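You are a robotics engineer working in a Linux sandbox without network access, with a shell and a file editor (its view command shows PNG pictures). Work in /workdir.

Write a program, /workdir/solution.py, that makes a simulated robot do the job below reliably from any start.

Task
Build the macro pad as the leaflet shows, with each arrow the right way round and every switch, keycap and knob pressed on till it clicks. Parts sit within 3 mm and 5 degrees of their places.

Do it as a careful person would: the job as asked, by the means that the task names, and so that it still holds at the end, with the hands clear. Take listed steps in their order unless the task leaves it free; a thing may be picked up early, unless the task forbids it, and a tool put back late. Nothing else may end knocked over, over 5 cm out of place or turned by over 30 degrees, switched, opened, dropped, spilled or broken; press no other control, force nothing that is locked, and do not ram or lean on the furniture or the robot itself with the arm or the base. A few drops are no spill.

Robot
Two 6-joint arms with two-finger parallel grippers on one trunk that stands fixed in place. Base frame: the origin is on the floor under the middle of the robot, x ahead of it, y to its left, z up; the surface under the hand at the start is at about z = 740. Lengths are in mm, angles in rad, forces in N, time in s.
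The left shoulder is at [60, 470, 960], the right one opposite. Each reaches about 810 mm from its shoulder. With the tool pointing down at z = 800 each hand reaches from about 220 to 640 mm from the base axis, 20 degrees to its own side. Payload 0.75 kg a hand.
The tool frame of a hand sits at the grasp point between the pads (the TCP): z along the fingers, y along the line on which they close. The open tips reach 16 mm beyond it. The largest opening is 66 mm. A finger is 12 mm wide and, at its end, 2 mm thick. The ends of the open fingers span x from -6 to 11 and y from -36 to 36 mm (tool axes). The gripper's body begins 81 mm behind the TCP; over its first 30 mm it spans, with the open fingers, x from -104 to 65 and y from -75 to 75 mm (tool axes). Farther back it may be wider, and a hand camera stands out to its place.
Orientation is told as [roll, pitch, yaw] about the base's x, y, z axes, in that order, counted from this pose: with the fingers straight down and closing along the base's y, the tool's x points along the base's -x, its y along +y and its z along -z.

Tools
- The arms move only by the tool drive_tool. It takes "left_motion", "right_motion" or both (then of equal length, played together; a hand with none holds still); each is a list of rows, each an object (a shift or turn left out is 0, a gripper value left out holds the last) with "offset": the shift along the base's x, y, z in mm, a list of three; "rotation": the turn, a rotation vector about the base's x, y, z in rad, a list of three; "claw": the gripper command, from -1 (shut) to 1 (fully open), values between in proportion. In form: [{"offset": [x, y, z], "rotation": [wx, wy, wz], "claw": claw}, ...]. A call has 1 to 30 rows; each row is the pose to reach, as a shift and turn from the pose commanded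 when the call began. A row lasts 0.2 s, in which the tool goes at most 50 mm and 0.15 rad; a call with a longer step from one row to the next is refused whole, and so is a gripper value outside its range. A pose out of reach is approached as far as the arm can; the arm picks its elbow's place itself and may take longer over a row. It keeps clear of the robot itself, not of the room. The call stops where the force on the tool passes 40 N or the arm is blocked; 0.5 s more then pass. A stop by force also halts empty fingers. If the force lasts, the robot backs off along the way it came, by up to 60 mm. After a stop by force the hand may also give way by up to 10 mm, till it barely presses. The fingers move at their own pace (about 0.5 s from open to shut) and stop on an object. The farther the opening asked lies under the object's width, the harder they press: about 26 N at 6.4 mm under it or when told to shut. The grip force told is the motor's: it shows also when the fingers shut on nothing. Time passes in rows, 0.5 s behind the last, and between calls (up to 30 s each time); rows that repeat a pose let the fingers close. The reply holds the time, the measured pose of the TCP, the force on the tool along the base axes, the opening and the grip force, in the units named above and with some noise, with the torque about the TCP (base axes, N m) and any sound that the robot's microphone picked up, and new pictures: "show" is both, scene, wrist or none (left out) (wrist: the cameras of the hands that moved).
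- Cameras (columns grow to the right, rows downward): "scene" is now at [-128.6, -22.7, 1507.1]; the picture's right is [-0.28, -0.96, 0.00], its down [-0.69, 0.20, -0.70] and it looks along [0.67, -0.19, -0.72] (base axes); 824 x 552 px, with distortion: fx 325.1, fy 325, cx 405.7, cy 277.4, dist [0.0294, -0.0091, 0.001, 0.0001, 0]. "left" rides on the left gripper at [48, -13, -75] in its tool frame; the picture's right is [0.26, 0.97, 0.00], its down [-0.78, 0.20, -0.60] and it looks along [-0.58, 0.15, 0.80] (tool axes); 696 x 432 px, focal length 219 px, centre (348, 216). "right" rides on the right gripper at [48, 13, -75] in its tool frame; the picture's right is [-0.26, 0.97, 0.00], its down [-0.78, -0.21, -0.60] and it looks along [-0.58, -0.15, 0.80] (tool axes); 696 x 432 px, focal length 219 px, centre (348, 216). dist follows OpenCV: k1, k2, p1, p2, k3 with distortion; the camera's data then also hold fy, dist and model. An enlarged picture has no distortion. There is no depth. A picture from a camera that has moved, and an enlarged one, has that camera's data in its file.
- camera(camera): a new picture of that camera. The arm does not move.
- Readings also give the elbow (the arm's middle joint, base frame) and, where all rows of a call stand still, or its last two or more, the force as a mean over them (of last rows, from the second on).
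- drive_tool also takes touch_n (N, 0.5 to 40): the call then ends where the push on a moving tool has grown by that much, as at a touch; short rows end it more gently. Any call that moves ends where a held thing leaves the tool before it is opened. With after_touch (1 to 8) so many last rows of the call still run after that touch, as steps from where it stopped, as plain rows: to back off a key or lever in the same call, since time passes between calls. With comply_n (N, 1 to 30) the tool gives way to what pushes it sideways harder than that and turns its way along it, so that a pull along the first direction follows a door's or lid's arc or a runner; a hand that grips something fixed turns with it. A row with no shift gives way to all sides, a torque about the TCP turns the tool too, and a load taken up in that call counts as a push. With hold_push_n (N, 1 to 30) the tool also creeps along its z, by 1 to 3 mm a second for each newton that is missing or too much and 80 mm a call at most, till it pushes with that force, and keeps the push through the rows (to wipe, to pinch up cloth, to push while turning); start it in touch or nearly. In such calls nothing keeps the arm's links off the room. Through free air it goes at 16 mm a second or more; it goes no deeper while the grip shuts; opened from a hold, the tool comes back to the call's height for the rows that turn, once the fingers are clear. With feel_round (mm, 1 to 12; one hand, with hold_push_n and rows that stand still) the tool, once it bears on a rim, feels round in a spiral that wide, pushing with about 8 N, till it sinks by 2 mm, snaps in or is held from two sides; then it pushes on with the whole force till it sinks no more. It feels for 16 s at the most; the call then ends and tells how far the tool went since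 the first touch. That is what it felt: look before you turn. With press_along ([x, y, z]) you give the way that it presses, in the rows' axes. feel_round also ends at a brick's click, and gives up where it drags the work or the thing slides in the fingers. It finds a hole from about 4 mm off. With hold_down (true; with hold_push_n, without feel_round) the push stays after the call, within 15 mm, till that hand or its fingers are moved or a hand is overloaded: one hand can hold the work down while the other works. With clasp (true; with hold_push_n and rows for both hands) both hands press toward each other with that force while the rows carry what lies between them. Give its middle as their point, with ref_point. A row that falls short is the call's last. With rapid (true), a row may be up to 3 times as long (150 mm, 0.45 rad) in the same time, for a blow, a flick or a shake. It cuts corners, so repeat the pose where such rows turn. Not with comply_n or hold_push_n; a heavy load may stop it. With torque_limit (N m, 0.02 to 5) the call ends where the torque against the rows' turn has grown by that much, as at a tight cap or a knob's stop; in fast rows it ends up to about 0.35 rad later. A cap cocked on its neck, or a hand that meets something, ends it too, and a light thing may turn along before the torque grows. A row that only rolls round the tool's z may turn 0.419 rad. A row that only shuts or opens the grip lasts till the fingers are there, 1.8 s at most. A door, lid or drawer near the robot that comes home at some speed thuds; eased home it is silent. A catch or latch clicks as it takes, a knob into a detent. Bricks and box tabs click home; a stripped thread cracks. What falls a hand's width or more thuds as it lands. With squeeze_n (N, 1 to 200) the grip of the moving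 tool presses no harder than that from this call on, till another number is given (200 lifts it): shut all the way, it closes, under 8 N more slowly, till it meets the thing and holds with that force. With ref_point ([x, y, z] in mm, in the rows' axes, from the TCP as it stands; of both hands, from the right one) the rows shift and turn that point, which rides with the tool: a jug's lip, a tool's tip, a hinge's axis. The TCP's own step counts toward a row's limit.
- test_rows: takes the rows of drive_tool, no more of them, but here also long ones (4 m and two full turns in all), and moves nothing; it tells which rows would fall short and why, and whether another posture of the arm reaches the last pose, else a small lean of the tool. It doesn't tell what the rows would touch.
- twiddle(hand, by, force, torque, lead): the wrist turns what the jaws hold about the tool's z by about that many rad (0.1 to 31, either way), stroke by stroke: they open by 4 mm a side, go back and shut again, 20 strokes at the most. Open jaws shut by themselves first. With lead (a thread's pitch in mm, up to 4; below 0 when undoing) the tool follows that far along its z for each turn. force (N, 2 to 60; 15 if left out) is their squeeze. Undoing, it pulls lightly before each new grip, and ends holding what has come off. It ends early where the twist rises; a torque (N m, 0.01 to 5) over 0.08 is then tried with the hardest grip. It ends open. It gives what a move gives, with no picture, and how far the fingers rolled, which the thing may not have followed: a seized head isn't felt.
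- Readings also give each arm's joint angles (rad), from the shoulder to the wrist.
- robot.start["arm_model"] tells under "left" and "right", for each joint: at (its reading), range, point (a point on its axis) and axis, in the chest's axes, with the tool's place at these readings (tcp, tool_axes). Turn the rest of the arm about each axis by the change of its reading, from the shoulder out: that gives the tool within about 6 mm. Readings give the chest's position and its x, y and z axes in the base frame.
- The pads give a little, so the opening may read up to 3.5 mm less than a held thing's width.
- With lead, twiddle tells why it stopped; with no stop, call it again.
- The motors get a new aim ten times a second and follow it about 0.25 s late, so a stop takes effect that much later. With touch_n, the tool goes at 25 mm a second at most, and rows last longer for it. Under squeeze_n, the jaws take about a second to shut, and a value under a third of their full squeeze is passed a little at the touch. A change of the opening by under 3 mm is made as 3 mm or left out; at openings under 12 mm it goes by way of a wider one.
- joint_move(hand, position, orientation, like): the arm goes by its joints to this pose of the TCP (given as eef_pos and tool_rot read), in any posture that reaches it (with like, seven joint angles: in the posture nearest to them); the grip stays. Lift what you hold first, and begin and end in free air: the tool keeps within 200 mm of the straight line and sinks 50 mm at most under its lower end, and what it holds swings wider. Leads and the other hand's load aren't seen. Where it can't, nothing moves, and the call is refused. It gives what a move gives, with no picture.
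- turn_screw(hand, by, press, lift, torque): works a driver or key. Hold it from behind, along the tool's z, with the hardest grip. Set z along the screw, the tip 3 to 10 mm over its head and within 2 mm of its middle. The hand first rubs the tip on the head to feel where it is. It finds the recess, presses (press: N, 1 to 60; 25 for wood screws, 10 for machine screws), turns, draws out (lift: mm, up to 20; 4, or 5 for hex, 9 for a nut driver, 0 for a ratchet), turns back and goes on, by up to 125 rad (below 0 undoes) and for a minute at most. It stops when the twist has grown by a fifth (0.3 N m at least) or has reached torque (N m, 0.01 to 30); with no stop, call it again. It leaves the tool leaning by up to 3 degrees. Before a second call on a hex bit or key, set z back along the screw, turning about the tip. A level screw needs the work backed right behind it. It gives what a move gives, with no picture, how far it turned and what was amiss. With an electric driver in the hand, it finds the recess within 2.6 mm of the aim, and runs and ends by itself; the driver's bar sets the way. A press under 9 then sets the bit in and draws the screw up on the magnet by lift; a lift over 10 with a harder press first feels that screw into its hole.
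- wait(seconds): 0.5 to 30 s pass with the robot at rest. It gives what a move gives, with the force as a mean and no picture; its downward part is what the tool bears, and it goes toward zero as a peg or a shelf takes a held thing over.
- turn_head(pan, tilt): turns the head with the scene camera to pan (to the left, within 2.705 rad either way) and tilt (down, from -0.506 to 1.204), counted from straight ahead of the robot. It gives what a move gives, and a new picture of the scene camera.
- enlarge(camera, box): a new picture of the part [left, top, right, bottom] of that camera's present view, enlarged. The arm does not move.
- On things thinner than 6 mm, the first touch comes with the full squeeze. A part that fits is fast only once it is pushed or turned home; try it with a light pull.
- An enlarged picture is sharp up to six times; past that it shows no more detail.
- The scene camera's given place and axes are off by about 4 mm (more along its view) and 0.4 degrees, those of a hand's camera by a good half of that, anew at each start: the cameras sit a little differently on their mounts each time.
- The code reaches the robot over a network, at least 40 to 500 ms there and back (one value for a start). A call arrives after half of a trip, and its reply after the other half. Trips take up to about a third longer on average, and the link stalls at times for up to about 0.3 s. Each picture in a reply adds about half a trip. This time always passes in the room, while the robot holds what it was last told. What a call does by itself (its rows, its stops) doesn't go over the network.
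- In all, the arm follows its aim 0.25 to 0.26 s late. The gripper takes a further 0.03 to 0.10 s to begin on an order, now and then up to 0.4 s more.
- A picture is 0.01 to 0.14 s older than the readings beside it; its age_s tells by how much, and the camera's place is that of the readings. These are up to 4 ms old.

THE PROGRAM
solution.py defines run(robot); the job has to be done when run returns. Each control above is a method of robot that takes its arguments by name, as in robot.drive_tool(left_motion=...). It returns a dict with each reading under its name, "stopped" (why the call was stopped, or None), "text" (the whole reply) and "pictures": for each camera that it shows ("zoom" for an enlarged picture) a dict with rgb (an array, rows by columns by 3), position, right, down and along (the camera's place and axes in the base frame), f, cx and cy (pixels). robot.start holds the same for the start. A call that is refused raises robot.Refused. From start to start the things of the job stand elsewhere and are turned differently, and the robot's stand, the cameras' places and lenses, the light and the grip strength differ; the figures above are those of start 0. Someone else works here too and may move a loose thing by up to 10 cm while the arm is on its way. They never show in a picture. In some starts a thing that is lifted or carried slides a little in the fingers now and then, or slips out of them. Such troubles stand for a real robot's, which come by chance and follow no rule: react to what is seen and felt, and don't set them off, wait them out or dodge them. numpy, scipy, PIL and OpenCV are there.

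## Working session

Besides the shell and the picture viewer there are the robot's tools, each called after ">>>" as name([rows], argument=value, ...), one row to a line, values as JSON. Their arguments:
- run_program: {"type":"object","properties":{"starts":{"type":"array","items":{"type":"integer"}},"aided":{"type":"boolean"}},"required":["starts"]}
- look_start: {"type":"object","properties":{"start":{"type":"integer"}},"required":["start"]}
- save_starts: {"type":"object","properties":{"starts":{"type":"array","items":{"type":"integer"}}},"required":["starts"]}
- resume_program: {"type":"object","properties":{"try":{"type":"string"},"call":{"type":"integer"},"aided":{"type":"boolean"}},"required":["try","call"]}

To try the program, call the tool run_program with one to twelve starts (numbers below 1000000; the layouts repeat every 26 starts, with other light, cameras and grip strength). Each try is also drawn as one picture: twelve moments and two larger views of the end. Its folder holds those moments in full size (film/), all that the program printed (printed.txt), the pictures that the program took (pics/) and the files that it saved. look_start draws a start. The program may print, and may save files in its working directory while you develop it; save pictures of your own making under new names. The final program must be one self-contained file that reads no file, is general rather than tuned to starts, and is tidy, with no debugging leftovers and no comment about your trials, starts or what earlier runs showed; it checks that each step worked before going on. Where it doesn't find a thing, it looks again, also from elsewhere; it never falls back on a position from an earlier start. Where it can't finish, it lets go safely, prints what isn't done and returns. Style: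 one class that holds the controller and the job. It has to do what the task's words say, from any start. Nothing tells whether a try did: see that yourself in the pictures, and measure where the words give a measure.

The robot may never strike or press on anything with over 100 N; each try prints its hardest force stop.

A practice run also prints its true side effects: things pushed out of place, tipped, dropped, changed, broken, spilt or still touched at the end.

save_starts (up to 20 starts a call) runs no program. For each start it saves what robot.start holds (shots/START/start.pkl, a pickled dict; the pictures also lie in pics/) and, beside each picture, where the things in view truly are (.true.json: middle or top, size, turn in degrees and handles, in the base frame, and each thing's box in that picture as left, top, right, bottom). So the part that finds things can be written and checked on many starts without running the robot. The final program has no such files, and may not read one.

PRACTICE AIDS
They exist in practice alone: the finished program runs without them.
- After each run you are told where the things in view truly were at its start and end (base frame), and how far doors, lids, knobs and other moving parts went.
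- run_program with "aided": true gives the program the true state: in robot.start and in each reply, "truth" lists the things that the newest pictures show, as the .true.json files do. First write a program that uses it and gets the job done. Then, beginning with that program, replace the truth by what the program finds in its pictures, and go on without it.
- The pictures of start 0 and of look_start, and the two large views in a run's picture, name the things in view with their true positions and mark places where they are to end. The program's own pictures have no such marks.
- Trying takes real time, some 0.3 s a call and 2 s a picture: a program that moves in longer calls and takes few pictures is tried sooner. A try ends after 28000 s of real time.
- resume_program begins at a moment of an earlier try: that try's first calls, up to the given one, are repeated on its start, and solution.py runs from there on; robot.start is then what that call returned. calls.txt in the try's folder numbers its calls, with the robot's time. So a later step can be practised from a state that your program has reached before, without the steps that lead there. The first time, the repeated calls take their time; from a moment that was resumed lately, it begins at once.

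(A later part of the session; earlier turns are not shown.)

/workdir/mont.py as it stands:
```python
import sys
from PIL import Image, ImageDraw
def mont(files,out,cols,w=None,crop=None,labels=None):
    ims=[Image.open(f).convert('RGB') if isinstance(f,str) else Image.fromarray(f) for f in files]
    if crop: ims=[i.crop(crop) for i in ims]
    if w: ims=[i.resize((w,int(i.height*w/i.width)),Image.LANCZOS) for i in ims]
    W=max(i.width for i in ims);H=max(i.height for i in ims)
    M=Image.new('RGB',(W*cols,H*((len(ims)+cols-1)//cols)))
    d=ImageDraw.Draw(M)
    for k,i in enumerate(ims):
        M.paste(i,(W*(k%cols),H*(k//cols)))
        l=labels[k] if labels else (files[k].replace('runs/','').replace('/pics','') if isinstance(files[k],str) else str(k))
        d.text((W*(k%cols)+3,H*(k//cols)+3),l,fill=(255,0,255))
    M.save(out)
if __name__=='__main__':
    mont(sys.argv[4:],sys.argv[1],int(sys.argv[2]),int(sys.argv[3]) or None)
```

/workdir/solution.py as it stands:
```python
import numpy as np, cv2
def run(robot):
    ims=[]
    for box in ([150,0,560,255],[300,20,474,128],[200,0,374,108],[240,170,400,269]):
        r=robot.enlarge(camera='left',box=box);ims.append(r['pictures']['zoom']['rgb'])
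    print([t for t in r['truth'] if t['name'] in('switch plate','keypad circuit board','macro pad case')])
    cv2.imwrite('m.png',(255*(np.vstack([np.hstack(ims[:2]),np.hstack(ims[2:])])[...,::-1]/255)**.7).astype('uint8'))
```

```bash
cd /workdir && cat xp.py mk.sh dev.py
```

```text
import pickle, base64, time, json
np.set_printoptions(precision=2,suppress=True,linewidth=170)
def deg(g): return np.r_[g[:3],np.degrees(g[3:])].round(1)
import sys,types;_m=types.ModuleType("padmod");_m.Record=Record;Record.__module__="padmod";sys.modules["padmod"]=_m
LOG=[]
def log(*a): LOG.append(' '.join(str(x) for x in a));open('log.txt','a').write(LOG[-1]+'\n')
class Spy:
    def __init__(s,robot,n=0): s.r=robot;s.start=robot.start;s.Refused=robot.Refused;s.n=n;s.last=robot.start;s.t0=time.time();s.truth=None
    def __getattr__(s,name):
        def f(**kw):
            r=getattr(s.r,name)(**kw);s.n+=1
            if 'time_s' in r: s.last=r
            if r.get('truth'): s.truth=r['truth'];open('truth.jsonl','a').write(json.dumps([s.n,r['truth']])+'\n')
            extra=[x for x in r['text'].split('\n') if x.strip() and not x.startswith(('left_','right_','time_s','chest','head pan','left joints','right joints','stops so far'))]
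            if r.get('stopped') or (extra and name in('drive_tool','joint_move')): log('   !!',s.n,r.get('stopped'),' '.join(extra)[:260])
            return r
        return f
class XP(MacroPadBuilder):
    STOP=None
    def at(s): return f"[{s.robot.n} {s.robot.last['time_s']:.0f}s]"
    def checkpoint(s):
        r=s.robot;s.robot=None;s.calls=r.n;pickle.dump(s.__dict__,open(f'ck_{r.n:04d}.ck','wb'));s.robot=r
    def match_in(s,view,shape,frame,doubt):
        f=super().match_in(view,shape,frame,doubt)
        log('     fit',s.robot.n,len(shape.corners),round(f.score,2),f.count,deg(gap(frame,f.frame)),'sd',deg(np.sqrt(np.diag(doubt))))
        img=np.ascontiguousarray(view.rgb).copy();p=edge_points(view,shape,f.frame,6)
        for u in project(view,apply(f.frame,p.local)): cv2.circle(img,(int(u[0]*16),int(u[1]*16)),14,(0,255,255),-1,cv2.LINE_AA,4)
        s.k=s.k+1 if getattr(s,'kn',0)==s.robot.n else 0;s.kn=s.robot.n
        cv2.imwrite(f'fit_{s.robot.n:04d}_{s.k}.jpg',img[...,::-1],[1,75])
        open('fits.jsonl','a').write(json.dumps([s.robot.n,len(shape.corners),f.score,(inverse(view.frame)@f.frame).round(5).tolist(),view.frame.round(5).tolist()])+'\n')
        return f
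    def scene_view(s):
        v=super().scene_view();cv2.imwrite(f'scene_{s.robot.n:04d}.jpg',v.rgb[...,::-1],[1,92]);pickle.dump((v.frame,v.f,v.middle),open(f'scene_{s.robot.n:04d}.pkl','wb'));return v
    def adopt(s,view,things,sightings):
        log('   adopt',things[0].name,len(things),[(round(f.score,2),*f.frame[:2,3].round().tolist()) for f in sightings[:len(things)+1]]);super().adopt(view,things,sightings)
    def survey(s):
        super().survey();log(s.at(),'survey missing',[t.name for t in s.missing()])
    def find_fingers(s,h):
        r=super().find_fingers(h);log('   fingers',r,h.mount[:3,3]-h.told_mount[:3,3]);return r
    def prepare(s):
        super().prepare()
        for h in s.hands: log('   errors',np.degrees(s.errors[h.slot][:8]).round(1),s.errors[h.slot][8].round(1))
    def drive(s,h,stops,opening=None,**kw):
        try: super().drive(h,stops,opening,**kw)
        finally:
            ref=getattr(s,'ref',None)
            if ref is not None and h.load is not None: log('      rel',s.robot.n,deg(gap(np.eye(4),inverse(ref)@s.tool(h)@h.hold)),'F',h.force,'o',h.opening)
            else: log('      drv',s.robot.n,deg(gap(s.true_tool(h,h.plan)[0],s.tool(h))),'F',h.force,'o',h.opening)
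    def take(s,t,w):
        log(s.at(),'take',t.name,w.hand.name,w.grasp[0],round(TILTS[w.grasp[1]],2),'cost',round(w.cost,1),'at',t.frame[:3,3].round(),round(np.degrees(yaw_of(t.frame))),'tilt',round(np.degrees(tilt_of(t.frame))),'stop',None if w.stop is None else (w.stop[:2,3].round(),round(np.degrees(yaw_of(w.stop)))))
        return super().take(t,w)
    def see_load(s,h):
        first=h.first_hold;super().see_load(h);log('    load',deg(gap(first,h.hold)),'SLID' if h.first_hold is not first else '')
    def feel_in(s,h,seat,aside):
        T=seat@inverse(h.hold);log(s.at(),'feel',h.load.name,'span',round(norm(wrist_of(h.arm,T))),'q',s.angles_for(h,T),'tilt',round(np.pi-tilt_of(T),2));s.ref=raised(seat,h.load.drop)
        try: super().feel_in(h,seat,aside)
        finally: s.ref=None
    def press_home(s,h,seat):
        s.ref=seat
        try: super().press_home(h,seat)
        finally: s.ref=None
        log(s.at(),'pressed',h.load.name,s.snapped);s.tries=getattr(s,'tries',[])+[h.load.kind[0]+('+' if s.snapped else '-')]
    def check_laid(s,t):
        log(s.at(),'laid',t.name,deg(gap(s.pad.frame@t.seat,t.frame)));return super().check_laid(t)
    def recover(s,parts):
        log(s.at(),'RECOVER')
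        try: return super().recover(parts)
        except Mishap as m: log(s.at(),'MISHAP',m);raise
    def best_station(s):
        t=time.process_time();w=super().best_station();log(s.at(),'station',round(w.cost,1),'stay',s.station_costs(s.pad.frame[None]).round(1),'pad',s.pad.frame[:2,3].round(),round(np.degrees(yaw_of(s.pad.frame))),'cpu',round(time.process_time()-t));return w
    def advance(s,parts):
        s.checkpoint()
        if s.STOP and s.STOP(): raise StopIteration
        try: return super().advance(parts)
        except Mishap as m: log(s.at(),'MISHAP',m);raise
def run(robot):
    s=XP(Spy(robot))
    for blob in globals().get('BLOBS',[]):
        if robot.start['time_s']>0: s.__dict__=pickle.loads(base64.b64decode(blob));s.robot=Spy(robot,s.calls);s.read(robot.start);s.prepare=lambda:None;s.checkpoint=lambda:None
    try: s.run()
    except StopIteration: pass
    print(''.join(getattr(s,'tries',[])),'real',round(time.time()-s.robot.t0))
#!/bin/bash
# mk.sh [stop expression on s] [checkpoint file]
cd /workdir
cat src/[a-z]_*.py xp.py > solution.py
if [ -n "$1" ]; then echo "XP.STOP=lambda s:$1" >> solution.py; fi
if [ -n "$2" ]; then echo "BLOBS=['$(base64 -w0 $2)']" >> solution.py; fi
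python3 -m py_compile solution.py
import json,glob,pickle,os,sys,numpy as np,cv2
from PIL import Image
from mont import mont
np.set_printoptions(precision=3,suppress=True,linewidth=170)
for _f in sorted(glob.glob('/workdir/src/[a-l]_*.py')): exec(compile(open(_f).read(),_f,'exec'))
def load(f):
    j=json.load(open(f[:-4]+'.json')); j['rgb']=np.array(Image.open(f).convert('RGB')); return view_of(j)
def draw(view,shape,frame,img=None,col=(0,255,255),sp=5):
    img=view.rgb.copy() if img is None else img
    p=edge_points(view,shape,frame,sp)
    for u in project(view,apply(frame,p.local)): cv2.circle(img,(int(u[0]*16),int(u[1]*16)),12,col,-1,cv2.LINE_AA,4)
    return img
def run_data(run):
    calls=[int(l.split()[0]) for l in open(run+'/calls.txt') if 'enlarge' in l and l[0].isdigit()]
    pics=dict(zip(calls,sorted(glob.glob(run+'/pics/*_zoom.png'),key=lambda f:int(os.path.basename(f).split('_')[0]))))
    T={};F={}
    if os.path.exists(run+'/truth.jsonl'):
        for l in open(run+'/truth.jsonl'): n,t=json.loads(l);T[n]=t
    for l in open(run+'/fits.jsonl'): r=json.loads(l);F.setdefault(r[0],[]).append(r[1:])
    return pics,F,T
import types;_m=types.ModuleType('padmod');_m.Record=Record;Record.__module__='padmod';sys.modules['padmod']=_m
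```

```bash
cd /workdir && ls runs | tail -30; grep -v '^      \(drv\|rel\)' runs/032_start5/log.txt | cut -c1-200 | head -120
```

```text
018_start6
019_start1
019_start2
019_start4
019_start9
020_start4
021_start7
022_start7
023_start7
024_start7
025_start7
026_start7
027_start7
028_start7
029_start7
030_start2
030_start3
030_start7
031_start2
031_start3
031_start7
032_start0
032_start1
032_start10
032_start2
032_start4
032_start5
032_start6
032_start7
033_start7
   adopt case 1 [(0.61, 541.0, 59.0)]
   adopt board 1 [(0.75, 335.0, 138.0)]
   adopt plate 1 [(0.83, 296.0, -55.0), (0.25, 805.0, -392.0)]
   adopt switch 6 [(0.63, 464.0, 166.0), (0.6, 545.0, 193.0), (0.59, 434.0, 61.0), (0.58, 410.0, 227.0), (0.57, 412.0, 265.0), (0.56, 461.0, 254.0)]
   adopt red 1 [(0.81, 463.0, 16.0), (0.38, 385.0, -291.0)]
   adopt orange 1 [(0.74, 565.0, -47.0)]
   adopt yellow 1 [(0.77, 555.0, -102.0), (0.3, 337.0, -267.0)]
   adopt green 1 [(0.81, 452.0, -81.0), (0.3, 290.0, -255.0)]
   adopt blue 1 [(0.76, 451.0, -179.0), (0.35, 434.0, -292.0)]
   adopt purple 1 [(0.82, 395.0, -85.0)]
   adopt gold 1 [(0.7, 583.0, 206.0), (0.24, 710.0, -326.0)]
   adopt silver 1 [(0.59, 589.0, -159.0), (0.37, 539.0, 191.0)]
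[11 8s] survey missing []
   fingers True [ 0.66  1.01 -1.38]
     fit 14 36 0.83 398 [11.7  4.8  1.5 -0.7 -2.4  1.5] sd [14.4 16.1 13.   3.6  3.3  4.2]
     fit 16 86 0.68 435 [ 0.6  2.3 -6.8 -1.   0.6 -0. ] sd [2.9 2.3 6.1 0.9 0.9 0.4]
     fit 18 112 0.74 117 [-3.9  0.5  6.  -0.3 -1.2 -0.1] sd [2.9 1.5 4.9 2.4 2.4 0.4]
   fingers True [-0.88 -1.45  3.16]
     fit 22 36 0.68 410 [ 2.6 19.9 -6.2  1.2  4.5  5.1] sd [14.4 15.8 15.3  2.9  2.5  4.2]
     fit 24 86 0.45 632 [ 6.1 -4.5  3.4 -1.4 -1.  -0. ] sd [1.8 2.3 2.2 0.6 0.7 0.4]
     fit 26 112 0.66 590 [ 5.2 -6.5  2.6 -2.6  2.5  0.2] sd [1.5 1.7 2.2 1.2 1.  0.3]
   errors [ 1.3  0.4  0.8 -2.9 -2.7 -3.9  0.7  0.1] -0.9
   errors [-0.9  0.8 -1.2  2.5  1.   0.1  0.2  0.2] 1.9
[26 48s] station 61.5 stay [122.5] pad [556.  66.] -85 cpu 4
[26 48s] take switch left 3 0.0 cost 4.2 at [478. 175. 740.] 29 tilt 0 stop (array([516., 224.]), 73)
     fit 28 120 0.47 391 [-1.1 -0.3 -0.3 -0.3  0.3 -0.3] sd [2.4 2.4 1.1 0.4 0.4 4.2]
     fit 32 120 0.56 298 [ 0.7  0.1 -0.1 -1.1  0.7  0.2] sd [1.  0.5 0.5 1.  1.7 0.9]
     fit 32 120 0.56 297 [ 0.7  0.1 -0.2 -1.4  0.9 -0. ] sd [ 3.3  1.2  3.   4.1 11.   5.7]
    load [-0.7  0.3  0.1  1.3  0.3 -0.2] 
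[35 69s] take case left 5 -0.3 cost 61.5 at [556.  66. 741.] -85 tilt 1 stop (array([476., 160.]), -15)
     fit 37 86 0.52 795 [ 3.8  0.8  2.5 -0.1  0.2  0.2] sd [2.4 2.4 1.1 0.3 0.3 1.2]
     fit 43 86 0.56 611 [ 0.2 -0.7 -0.6  0.2  0.5 -0.7] sd [6.  6.  0.8 0.3 0.3 6.3]
[43 84s] take board left 11 -0.15 cost 1.2 at [345. 145. 747.] -111 tilt 16 stop None
     fit 46 112 0.7 620 [ 1.2  3.8 -0.1  0.1 -0.9  0.2] sd [2.3 2.3 0.9 0.5 0.5 1.2]
     fit 51 112 0.71 539 [-0.1 -0.3  0.2  0.3 -0.   0.2] sd [0.8 1.  1.1 1.4 1.3 0.9]
     fit 51 112 0.71 542 [-0.1 -0.3  0.3  0.4 -0.1  0.2] sd [2.6 5.1 6.4 8.6 7.9 5.7]
    load [-0.2 -0.3 -0.2 -0.2  0.2 -0.1] 
     fit 52 86 0.64 103 [ 0.1 -2.7  0.3 -0.   0.   0.1] sd [2.3 2.3 0.8 0.3 0.3 1.2]
     fit 54 86 0.64 259 [-0.4  0.5  2.6 -0.2  0.2 -0. ] sd [2.3 2.3 0.7 0.3 0.3 1.2]
     fit 60 112 0.66 414 [-0.1 -0.5 -1.8 -0.6 -0.9 -0.2] sd [2.7 2.8 2.1 1.7 1.7 1.6]
     fit 61 86 0.63 464 [-0.2 -0.6 -0.1 -0.3  0.1 -0.1] sd [2.3 2.3 0.7 0.3 0.3 1.2]
[61 113s] laid board [ 0.1  0.1 -1.7 -0.3 -1.  -0.1]
   adopt case 1 [(0.57, 478.0, 156.0)]
   adopt plate 1 [(0.83, 306.0, -48.0), (0.26, 621.0, -353.0)]
   adopt switch 6 [(0.63, 517.0, 223.0), (0.62, 447.0, 67.0), (0.62, 562.0, 200.0), (0.59, 426.0, 235.0), (0.59, 428.0, 273.0), (0.58, 478.0, 262.0)]
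   adopt red 1 [(0.81, 476.0, 22.0), (0.38, 394.0, -270.0)]
   adopt orange 1 [(0.73, 578.0, -42.0)]
   adopt yellow 1 [(0.79, 567.0, -97.0), (0.31, 346.0, -260.0)]
   adopt green 1 [(0.81, 463.0, -75.0), (0.29, 298.0, -260.0)]
   adopt blue 1 [(0.76, 461.0, -173.0), (0.35, 442.0, -270.0)]
   adopt purple 1 [(0.82, 405.0, -78.0)]
   adopt gold 1 [(0.7, 599.0, 213.0), (0.25, 721.0, -318.0)]
   adopt silver 1 [(0.57, 600.0, -154.0), (0.35, 555.0, 197.0)]
[69 119s] survey missing []
[69 119s] station 47.8 stay [42.6] pad [478. 156.] -18 cpu 3
[69 119s] take plate left 0 -0.15 cost 9.5 at [306. -48. 755.] -86 tilt 0 stop None
     fit 71 36 0.74 583 [ 4.   1.3 -0.6 -0.7  1.  -0.3] sd [3.  2.3 4.4 2.4 2.3 1.2]
     fit 75 36 0.71 640 [ 0.5 -0.2  0.2 -0.3  0.1  0.4] sd [1.  0.5 0.5 1.  1.7 0.9]
     fit 75 36 0.71 640 [ 0.5 -0.2  0.2 -0.3  0.2  0.4] sd [ 3.   1.1  3.   4.1 11.   5.7]
    load [-0.6 -0.  -0.1  0.2  0.  -0.5] 
     fit 76 198 0.66 134 [-0.4  0.2  0.2 -0.   0.   0.4] sd [2.4 2.3 0.7 0.3 0.3 1.2]
     fit 78 198 0.69 218 [-0.6 -0.1 -2.1 -0.2 -0.2  0.1] sd [2.3 2.3 0.7 0.3 0.3 1.2]
     fit 83 36 0.72 638 [ 0.4 -0.2  0.2 -0.1  0.9  0.3] sd [1.  0.5 0.5 1.  1.7 0.9]
     fit 83 36 0.72 638 [ 0.4 -0.2  0.2 -0.2  0.9  0.3] sd [ 3.   1.   3.   4.1 11.   5.7]
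    load [-0.5 -0.1 -0.1  0.3  0.8 -0.4] 
     fit 84 198 0.58 134 [ 0.2 -0.4  0.1 -0.1  0.   0. ] sd [2.3 2.3 0.7 0.3 0.3 1.2]
     fit 86 198 0.7 225 [ 0.5 -0.3 -2.9 -0.2 -0.   0. ] sd [2.3 2.3 0.6 0.3 0.3 1.2]
     fit 94 36 0.71 645 [-0.1 -0.1  1.2 -0.6  2.3  0.3] sd [1.  0.5 0.5 1.  1.7 0.9]
     fit 94 36 0.71 644 [-0.1 -0.1  1.3 -0.8  2.4  0.3] sd [ 3.   1.1  3.   4.1 11.   5.7]
    load [-0.2 -0.1 -1.2  1.2  2.  -0.5] 
     fit 95 198 0.58 123 [ 0.3 -0.5  0.1 -0.1 -0.   0. ] sd [2.3 2.3 0.7 0.3 0.3 1.2]
     fit 98 198 0.67 263 [ 1.5  0.1 -0.3 -0.1  0.   0.1] sd [2.3 2.3 0.6 0.3 0.3 1.2]
     fit 106 36 0.71 649 [-0.4  0.   2.1 -1.5  0.  -0.1] sd [1.  0.5 0.5 1.  1.7 0.9]
     fit 106 36 0.71 650 [-0.4 -0.   2.2 -1.7  0.1 -0.1] sd [ 3.   1.1  3.   4.2 11.   5.7]
    load [-0.  -0.1 -2.1  1.5 -0.4 -0.2] 
     fit 107 198 0.58 131 [-0.5 -0.5  0.1 -0.1  0.  -0.1] sd [2.3 2.3 0.6 0.3 0.3 1.2]
     fit 109 198 0.7 329 [ 1.4 -0.4 -0.2 -0.1 -0.1  0. ] sd [2.3 2.3 0.6 0.3 0.3 1.2]
[115 220s] MISHAP the plate does not go into the case
[115 220s] RECOVER
   adopt case 1 [(0.53, 479.0, 156.0)]
   adopt switch 6 [(0.62, 562.0, 200.0), (0.62, 517.0, 223.0), (0.62, 448.0, 68.0), (0.6, 426.0, 235.0), (0.58, 428.0, 273.0), (0.58, 478.0, 262.0)]
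   adopt red 1 [(0.81, 476.0, 22.0), (0.39, 395.0, -284.0)]
   adopt orange 1 [(0.72, 578.0, -42.0)]
   adopt yellow 1 [(0.78, 568.0, -97.0), (0.3, 347.0, -259.0)]
   adopt green 1 [(0.81, 464.0, -75.0), (0.31, 299.0, -247.0)]
   adopt blue 1 [(0.76, 461.0, -172.0), (0.35, 443.0, -270.0)]
   adopt purple 1 [(0.82, 406.0, -78.0)]
   adopt gold 1 [(0.7, 599.0, 213.0), (0.24, 721.0, -322.0)]
   adopt silver 1 [(0.58, 601.0, -154.0), (0.35, 555.0, 198.0)]
[125 227s] survey missing []
     fit 127 36 0.7 641 [-0.7  0.   2.9 -1.7  1.5 -0.1] sd [1.  0.5 0.5 1.  1.7 0.9]
     fit 127 36 0.71 643 [-0.8 -0.   3.  -2.   1.6 -0.1] sd [ 3.   1.   3.   4.1 11.   5.7]
    load [ 0.3 -0.1 -2.9  2.   1.  -0.2] 
     fit 128 198 0.59 121 [-0.8  0.   0.2 -0.1 -0.   0.3] sd [2.4 2.3 0.7 0.3 0.3 1.2]
     fit 130 198 0.71 223 [ 0.6 -0.1 -1.6 -0.2  0.   0. ] sd [2.3 2.3 0.6 0.3 0.3 1.2]
     fit 136 36 0.7 642 [-0.7  0.   2.9 -2.2 -0.2 -0.2] sd [1.  0.5 0.5 1.  1.7 0.9]
     fit 136 36 0.71 643 [-0.8  0.   3.1 -2.5 -0.1 -0.2] sd [ 3.   1.   3.   4.1 11.   5.7]
    load [ 0.2 -0.1 -3.   2.1 -0.8 -0.1] 
     fit 137 198 0.58 132 [-0.2 -0.   0.  -0.1  0.   0. ] sd [2.3 2.3 0.7 0.3 0.3 1.2]
     fit 139 198 0.72 223 [ 0.8 -0.7 -1.3 -0.2  0.1  0. ] sd [2.3 2.3 0.6 0.3 0.3 1.2]
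     fit 147 36 0.7 637 [-0.7  0.   3.3 -2.8 -2.4 -0.3] sd [1.  0.5 0.5 1.  1.7 0.9]
     fit 147 36 0.71 640 [-0.7 -0.   3.5 -3.2 -2.3 -0.3] sd [ 3.   1.   3.   4.1 11.   5.7]
    load [ 0.2 -0.1 -3.4  2.  -3.1 -0. ] 
     fit 148 198 0.57 124 [ 0.8 -0.5  0.1 -0.1  0.  -0.1] sd [2.3 2.3 0.6 0.3 0.3 1.2]
     fit 150 198 0.65 238 [ 0.1 -0.5 -1.2 -0.1  0.   0. ] sd [2.3 2.3 0.6 0.3 0.3 1.2]
     fit 158 36 0.34 618 [-1.   0.   0.6 -1.5 -1.1 -0.5] sd [1.  0.5 0.5 1.  1.7 0.9]
     fit 158 36 0.68 634 [-0.7 -0.   4.4 -3.8 -4.8 -0.4] sd [ 3.   1.   3.   4.  11.   5.7]
    load [ 0.3 -0.1 -4.4  2.3 -5.7  0. ] SLID
     fit 159 198 0.59 123 [ 1.9 -1.   0.1 -0.1  0.  -0. ] sd [2.3 2.3 0.6 0.3 0.3 1.2]
     fit 161 198 0.67 228 [-2.   0.4 -0.  -0.   0.1 -0. ] sd [2.3 2.3 0.6 0.3 0.3 1.2]
[167 314s] MISHAP the plate does not go into the case
[167 314s] RECOVER
   adopt case 1 [(0.56, 479.0, 156.0)]
   adopt switch 6 [(0.63, 561.0, 201.0), (0.62, 517.0, 224.0), (0.62, 448.0, 68.0), (0.6, 426.0, 236.0), (0.58, 428.0, 274.0), (0.58, 478.0, 262.0)]
   adopt red 1 [(0.81, 476.0, 23.0), (0.39, 395.0, -269.0)]
   adopt orange 1 [(0.73, 578.0, -42.0)]
   adopt yellow 1 [(0.79, 568.0, -96.0), (0.31, 347.0, -259.0)]
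   adopt green 1 [(0.81, 464.0, -75.0), (0.3, 299.0, -247.0)]
   adopt blue 1 [(0.76, 461.0, -172.0), (0.35, 443.0, -285.0)]
   adopt purple 1 [(0.82, 406.0, -77.0)]
```

```bash
cd /workdir && cat tmp/relp.py; python3 tmp/relp.py runs/032_start{0,1,2,4,5,6,7,10} 2>&1 | tail -70
```

```text
import sys;sys.path.insert(0,'/workdir')
from dev import *
for run in sys.argv[1:]:
    pics,F,T=run_data(run);last=None;rows=[]
    for n,fs in F.items():
        if len(fs)==2 and fs[0][0]==36: last=np.array(fs[0][2]);ln=n
        elif last is not None and fs[0][0]==198 and n-ln<6 and n in T:
            g={k['name']:k for k in T[n]}
            if 'switch plate' not in g or 'keypad circuit board' not in g: continue
            B=flat(*g['keypad circuit board']['centre'][:2],740,np.radians(g['keypad circuit board']['yaw']))
            t=apply(inverse(B),g['switch plate']['centre']);M=inverse(np.array(fs[0][2]))@last;e=apply(M,(0,0,2.5))
            if t[2]>20: rows.append(f"{n}:{(e-t).round(1)} {np.degrees(yaw_of(M))-wrap(g['switch plate']['yaw']-g['keypad circuit board']['yaw'],360):.1f}")
    print(run[-7:],' '.join(rows[:7]))
_start0 62:[-0.  -0.4 -0.5] -0.2 64:[-0.1 -0.1 -0.6] -0.1
_start1 59:[ 1.   0.7 -1. ] -0.3 61:[ 0.4 -0.2 -0.2] 0.1
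_start2 
_start4 111:[-0.7  0.8 -0.2] 0.4 113:[-1.6  1.2  2.7] 0.0 122:[0.1 0.4 2.3] -0.0 124:[-2.   1.3  4.5] 0.8
_start5 76:[-0.5  1.1  0.6] -0.8 78:[-0.   1.5  2.3] -1.0 84:[-0.2  1.5  2.4] -0.9 86:[-0.7  1.5  5.4] -1.0 95:[-1.2  2.2  5.8] -1.1 98:[-2.9  1.8  5. ] -1.1 107:[-0.8  0.9  4.8] -0.4
_start6 112:[-0.1  0.2 -0.5] -0.4 114:[ 0.5  1.1 -0.5] 0.2
_start7 78:[ 0.7  0.8 -0.9] 0.9 80:[-0.2  0.9 -0.6] 0.9 86:[ 0.1 -0.  -0.5] -0.0 88:[-1.1  0.5 -0.2] 0.8 94:[-0.4  0.4 -0.5] 0.9 96:[-0.9  0.7 -0.2] -0.1 102:[-0.2 -0.3 -0.7] 0.7
start10 84:[ 0.1 -0.3 -0.1] 0.1 86:[ 0.7 -0.3 -0.9] -0.0 95:[ 0.  -0.8 -0.8] -0.1 98:[ 0.1 -0.7 -0.1] 0.3
```

```bash
cd /workdir && python3 mont.py tmp/m.png 2 696 runs/032_start5/fit_0052_0.jpg runs/032_start5/fit_0054_0.jpg runs/032_start5/fit_0076_0.jpg runs/032_start5/fit_0078_0.jpg runs/032_start5/fit_0086_0.jpg runs/032_start5/fit_0098_0.jpg; sed -n '/take plate/,/MISHAP/p' runs/032_start5/log.txt | grep -v fit | cut -c1-160 | head -50
```

```text
[69 119s] take plate left 0 -0.15 cost 9.5 at [306. -48. 755.] -86 tilt 0 stop None
      drv 70 [ 0.7  0.2 -0.7  0.2  0.1 -0.2] F [-0.1  0.1  0.5] o 65.5
      drv 72 [-0.5 -0.3 -0.1 -0.1 -0.1 -0.1] F [ 0.5 -0.3  1.8] o 65.5
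      drv 73 [-0.5 -0.1 -0.5 -0.  -0.1  0.2] F [-0.9  0.9  4.5] o 55.3
      drv 74 [-1.1  0.3 -1.8  0.1  0.1  0.3] F [0.5 0.7 0.4] o 55.3
    load [-0.6 -0.  -0.1  0.2  0.  -0.5] 
      drv 77 [-0.2  0.4 -0.2 -0.2  0.   0.1] F [ 1.1 -1.2  0.7] o 55.3
      drv 79 [ 0.5  0.   0.1 -0.2 -0.1  0.1] F [-0.5 -0.8  0.5] o 55.3
      drv 80 [ 1.3  0.7  3.6 -0.3 -0.2 -0.1] F [-1.7  3.2  8.5] o 55.3
      drv 81 [ 1.4  0.4  4.5 -0.2  0.  -0.2] F [-7.5  5.4  9. ] o 55.3
      drv 82 [ 0.3  1.4  0.2 -0.1 -0.2  0.2] F [-0.2 -0.2  1.3] o 55.3
    load [-0.5 -0.1 -0.1  0.3  0.8 -0.4] 
      drv 85 [-0.9  0.3 -1.2 -0.1  0.4  0.1] F [-0.1 -0.3  0.4] o 55.3
      drv 87 [ 0.5  1.4 -0.4  0.1 -0.   0.2] F [-0.1  0.   4. ] o 55.3
      drv 88 [-0.5 -2.   2.6 -0.1  0.  -0.4] F [-1.1  0.4  7. ] o 55.3
      drv 89 [ 0.6 -2.4  2.4 -0.2 -0.3  0.1] F [-1.4  1.8  9.6] o 55.3
      drv 90 [-0.7 -1.2  2.3 -0.   0.  -0.2] F [-2.7  1.7 12.2] o 55.3
      drv 91 [ 1.5 -2.1 11.9 -0.3 -0.5  0.1] F [-9.7  6.4 25.9] o 55.3
      drv 92 [ 1.9 -3.5 12.7 -0.9 -0.6  0.7] F [-14.6   9.9  24.9] o 55.3
      drv 93 [-0.7  0.8 -3.7  0.3  0.3  0. ] F [ 1.2 -0.3  0.7] o 55.3
    load [-0.2 -0.1 -1.2  1.2  2.  -0.5] 
      drv 96 [ 0.9  2.2 -2.  -0.  -0.  -0.1] F [ 0.5 -0.6  1.3] o 55.3
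      drv 97 [-0.1  1.6 -0.8  0.3 -0.  -0. ] F [-0.8  0.4  2.2] o 55.3
      drv 99 [ 2.3  0.9  1.5  0.  -0.1  0.1] F [-0.5  0.6  4.9] o 55.3
      drv 100 [-1.3 -2.9  2.3 -0.3 -0.3 -0.2] F [-2.   0.8  9.8] o 55.3
      drv 101 [-0.7 -0.8  2.  -0.2 -0.2  0.1] F [-2.8  1.5 14.3] o 55.3
      drv 102 [-0.4  0.6  1.2  0.3  0.3 -0.4] F [-4.8  4.8 10.7] o 55.3
      drv 103 [ 0.7  0.9  8.9  0.2  0.1 -0.3] F [-11.9   8.5  25.3] o 55.3
      drv 104 [ 1.5  0.3  9.5  0.2 -0.1 -0.1] F [-15.3  12.2  22.4] o 55.3
      drv 105 [-0.5  0.9 -2.5  0.3  0.4 -0.1] F [-0.9 -0.3  0.3] o 55.3
    load [-0.  -0.1 -2.1  1.5 -0.4 -0.2] 
      drv 108 [ 0.4  1.3 -1.5  0.2 -0.1  0.1] F [-1.1 -0.3  2. ] o 55.3
      drv 110 [ 0.8  1.5  0.1  0.  -0.1  0.1] F [ 1.  -0.4  2.9] o 55.3
      drv 111 [ 0.5  1.4 -0.3 -0.   0.   0. ] F [ 1.6 -0.9  2.8] o 55.3
      drv 112 [-0.  -2.4  2.4 -0.2 -0.1 -0.3] F [-2.1  1.1 13. ] o 55.3
      drv 113 [-1.3 -1.6  2.3 -0.2 -0.1 -0.1] F [-2.7  1.9 10.9] o 55.3
      drv 114 [-0.6 -1.8 12.6 -0.1 -0.2  0.2] F [-14.7   8.9  26.9] o 55.3
      drv 115 [ 1.8 -4.1 13.7 -0.5 -0.8  0.2] F [-13.9  11.4  24. ] o 55.3
[115 220s] MISHAP the plate does not go into the case
[275 459s] take plate left 0 0.0 cost 0.5 at [352. 234. 745.] 76 tilt 0 stop None
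      drv 276 [-0.5 -0.  -0.9  0.   0.1 -0.3] F [-0.2 -0.3  1.5] o 65.8
      drv 278 [ 0.4 -0.5  0.2  0.1  0.  -0.1] F [-2.1  1.1  0.7] o 65.8
      drv 279 [ 1.1 -0.9  0.2  0.  -0.1  0. ] F [-1.   1.4  4.9] o 55.3
   !! 280 stopped in row 16 (left hand): the held thing left the tool; the commanded pose is now the measured one stopped in row 16 (left hand): the held thing 
      drv 280 [0. 0. 0. 0. 0. 0.] F [-2.2  1.  -0.4] o 0.0
[280 476s] MISHAP stopped in row 16 (left hand): the held thing left the tool; the commanded pose is now the measured one
```

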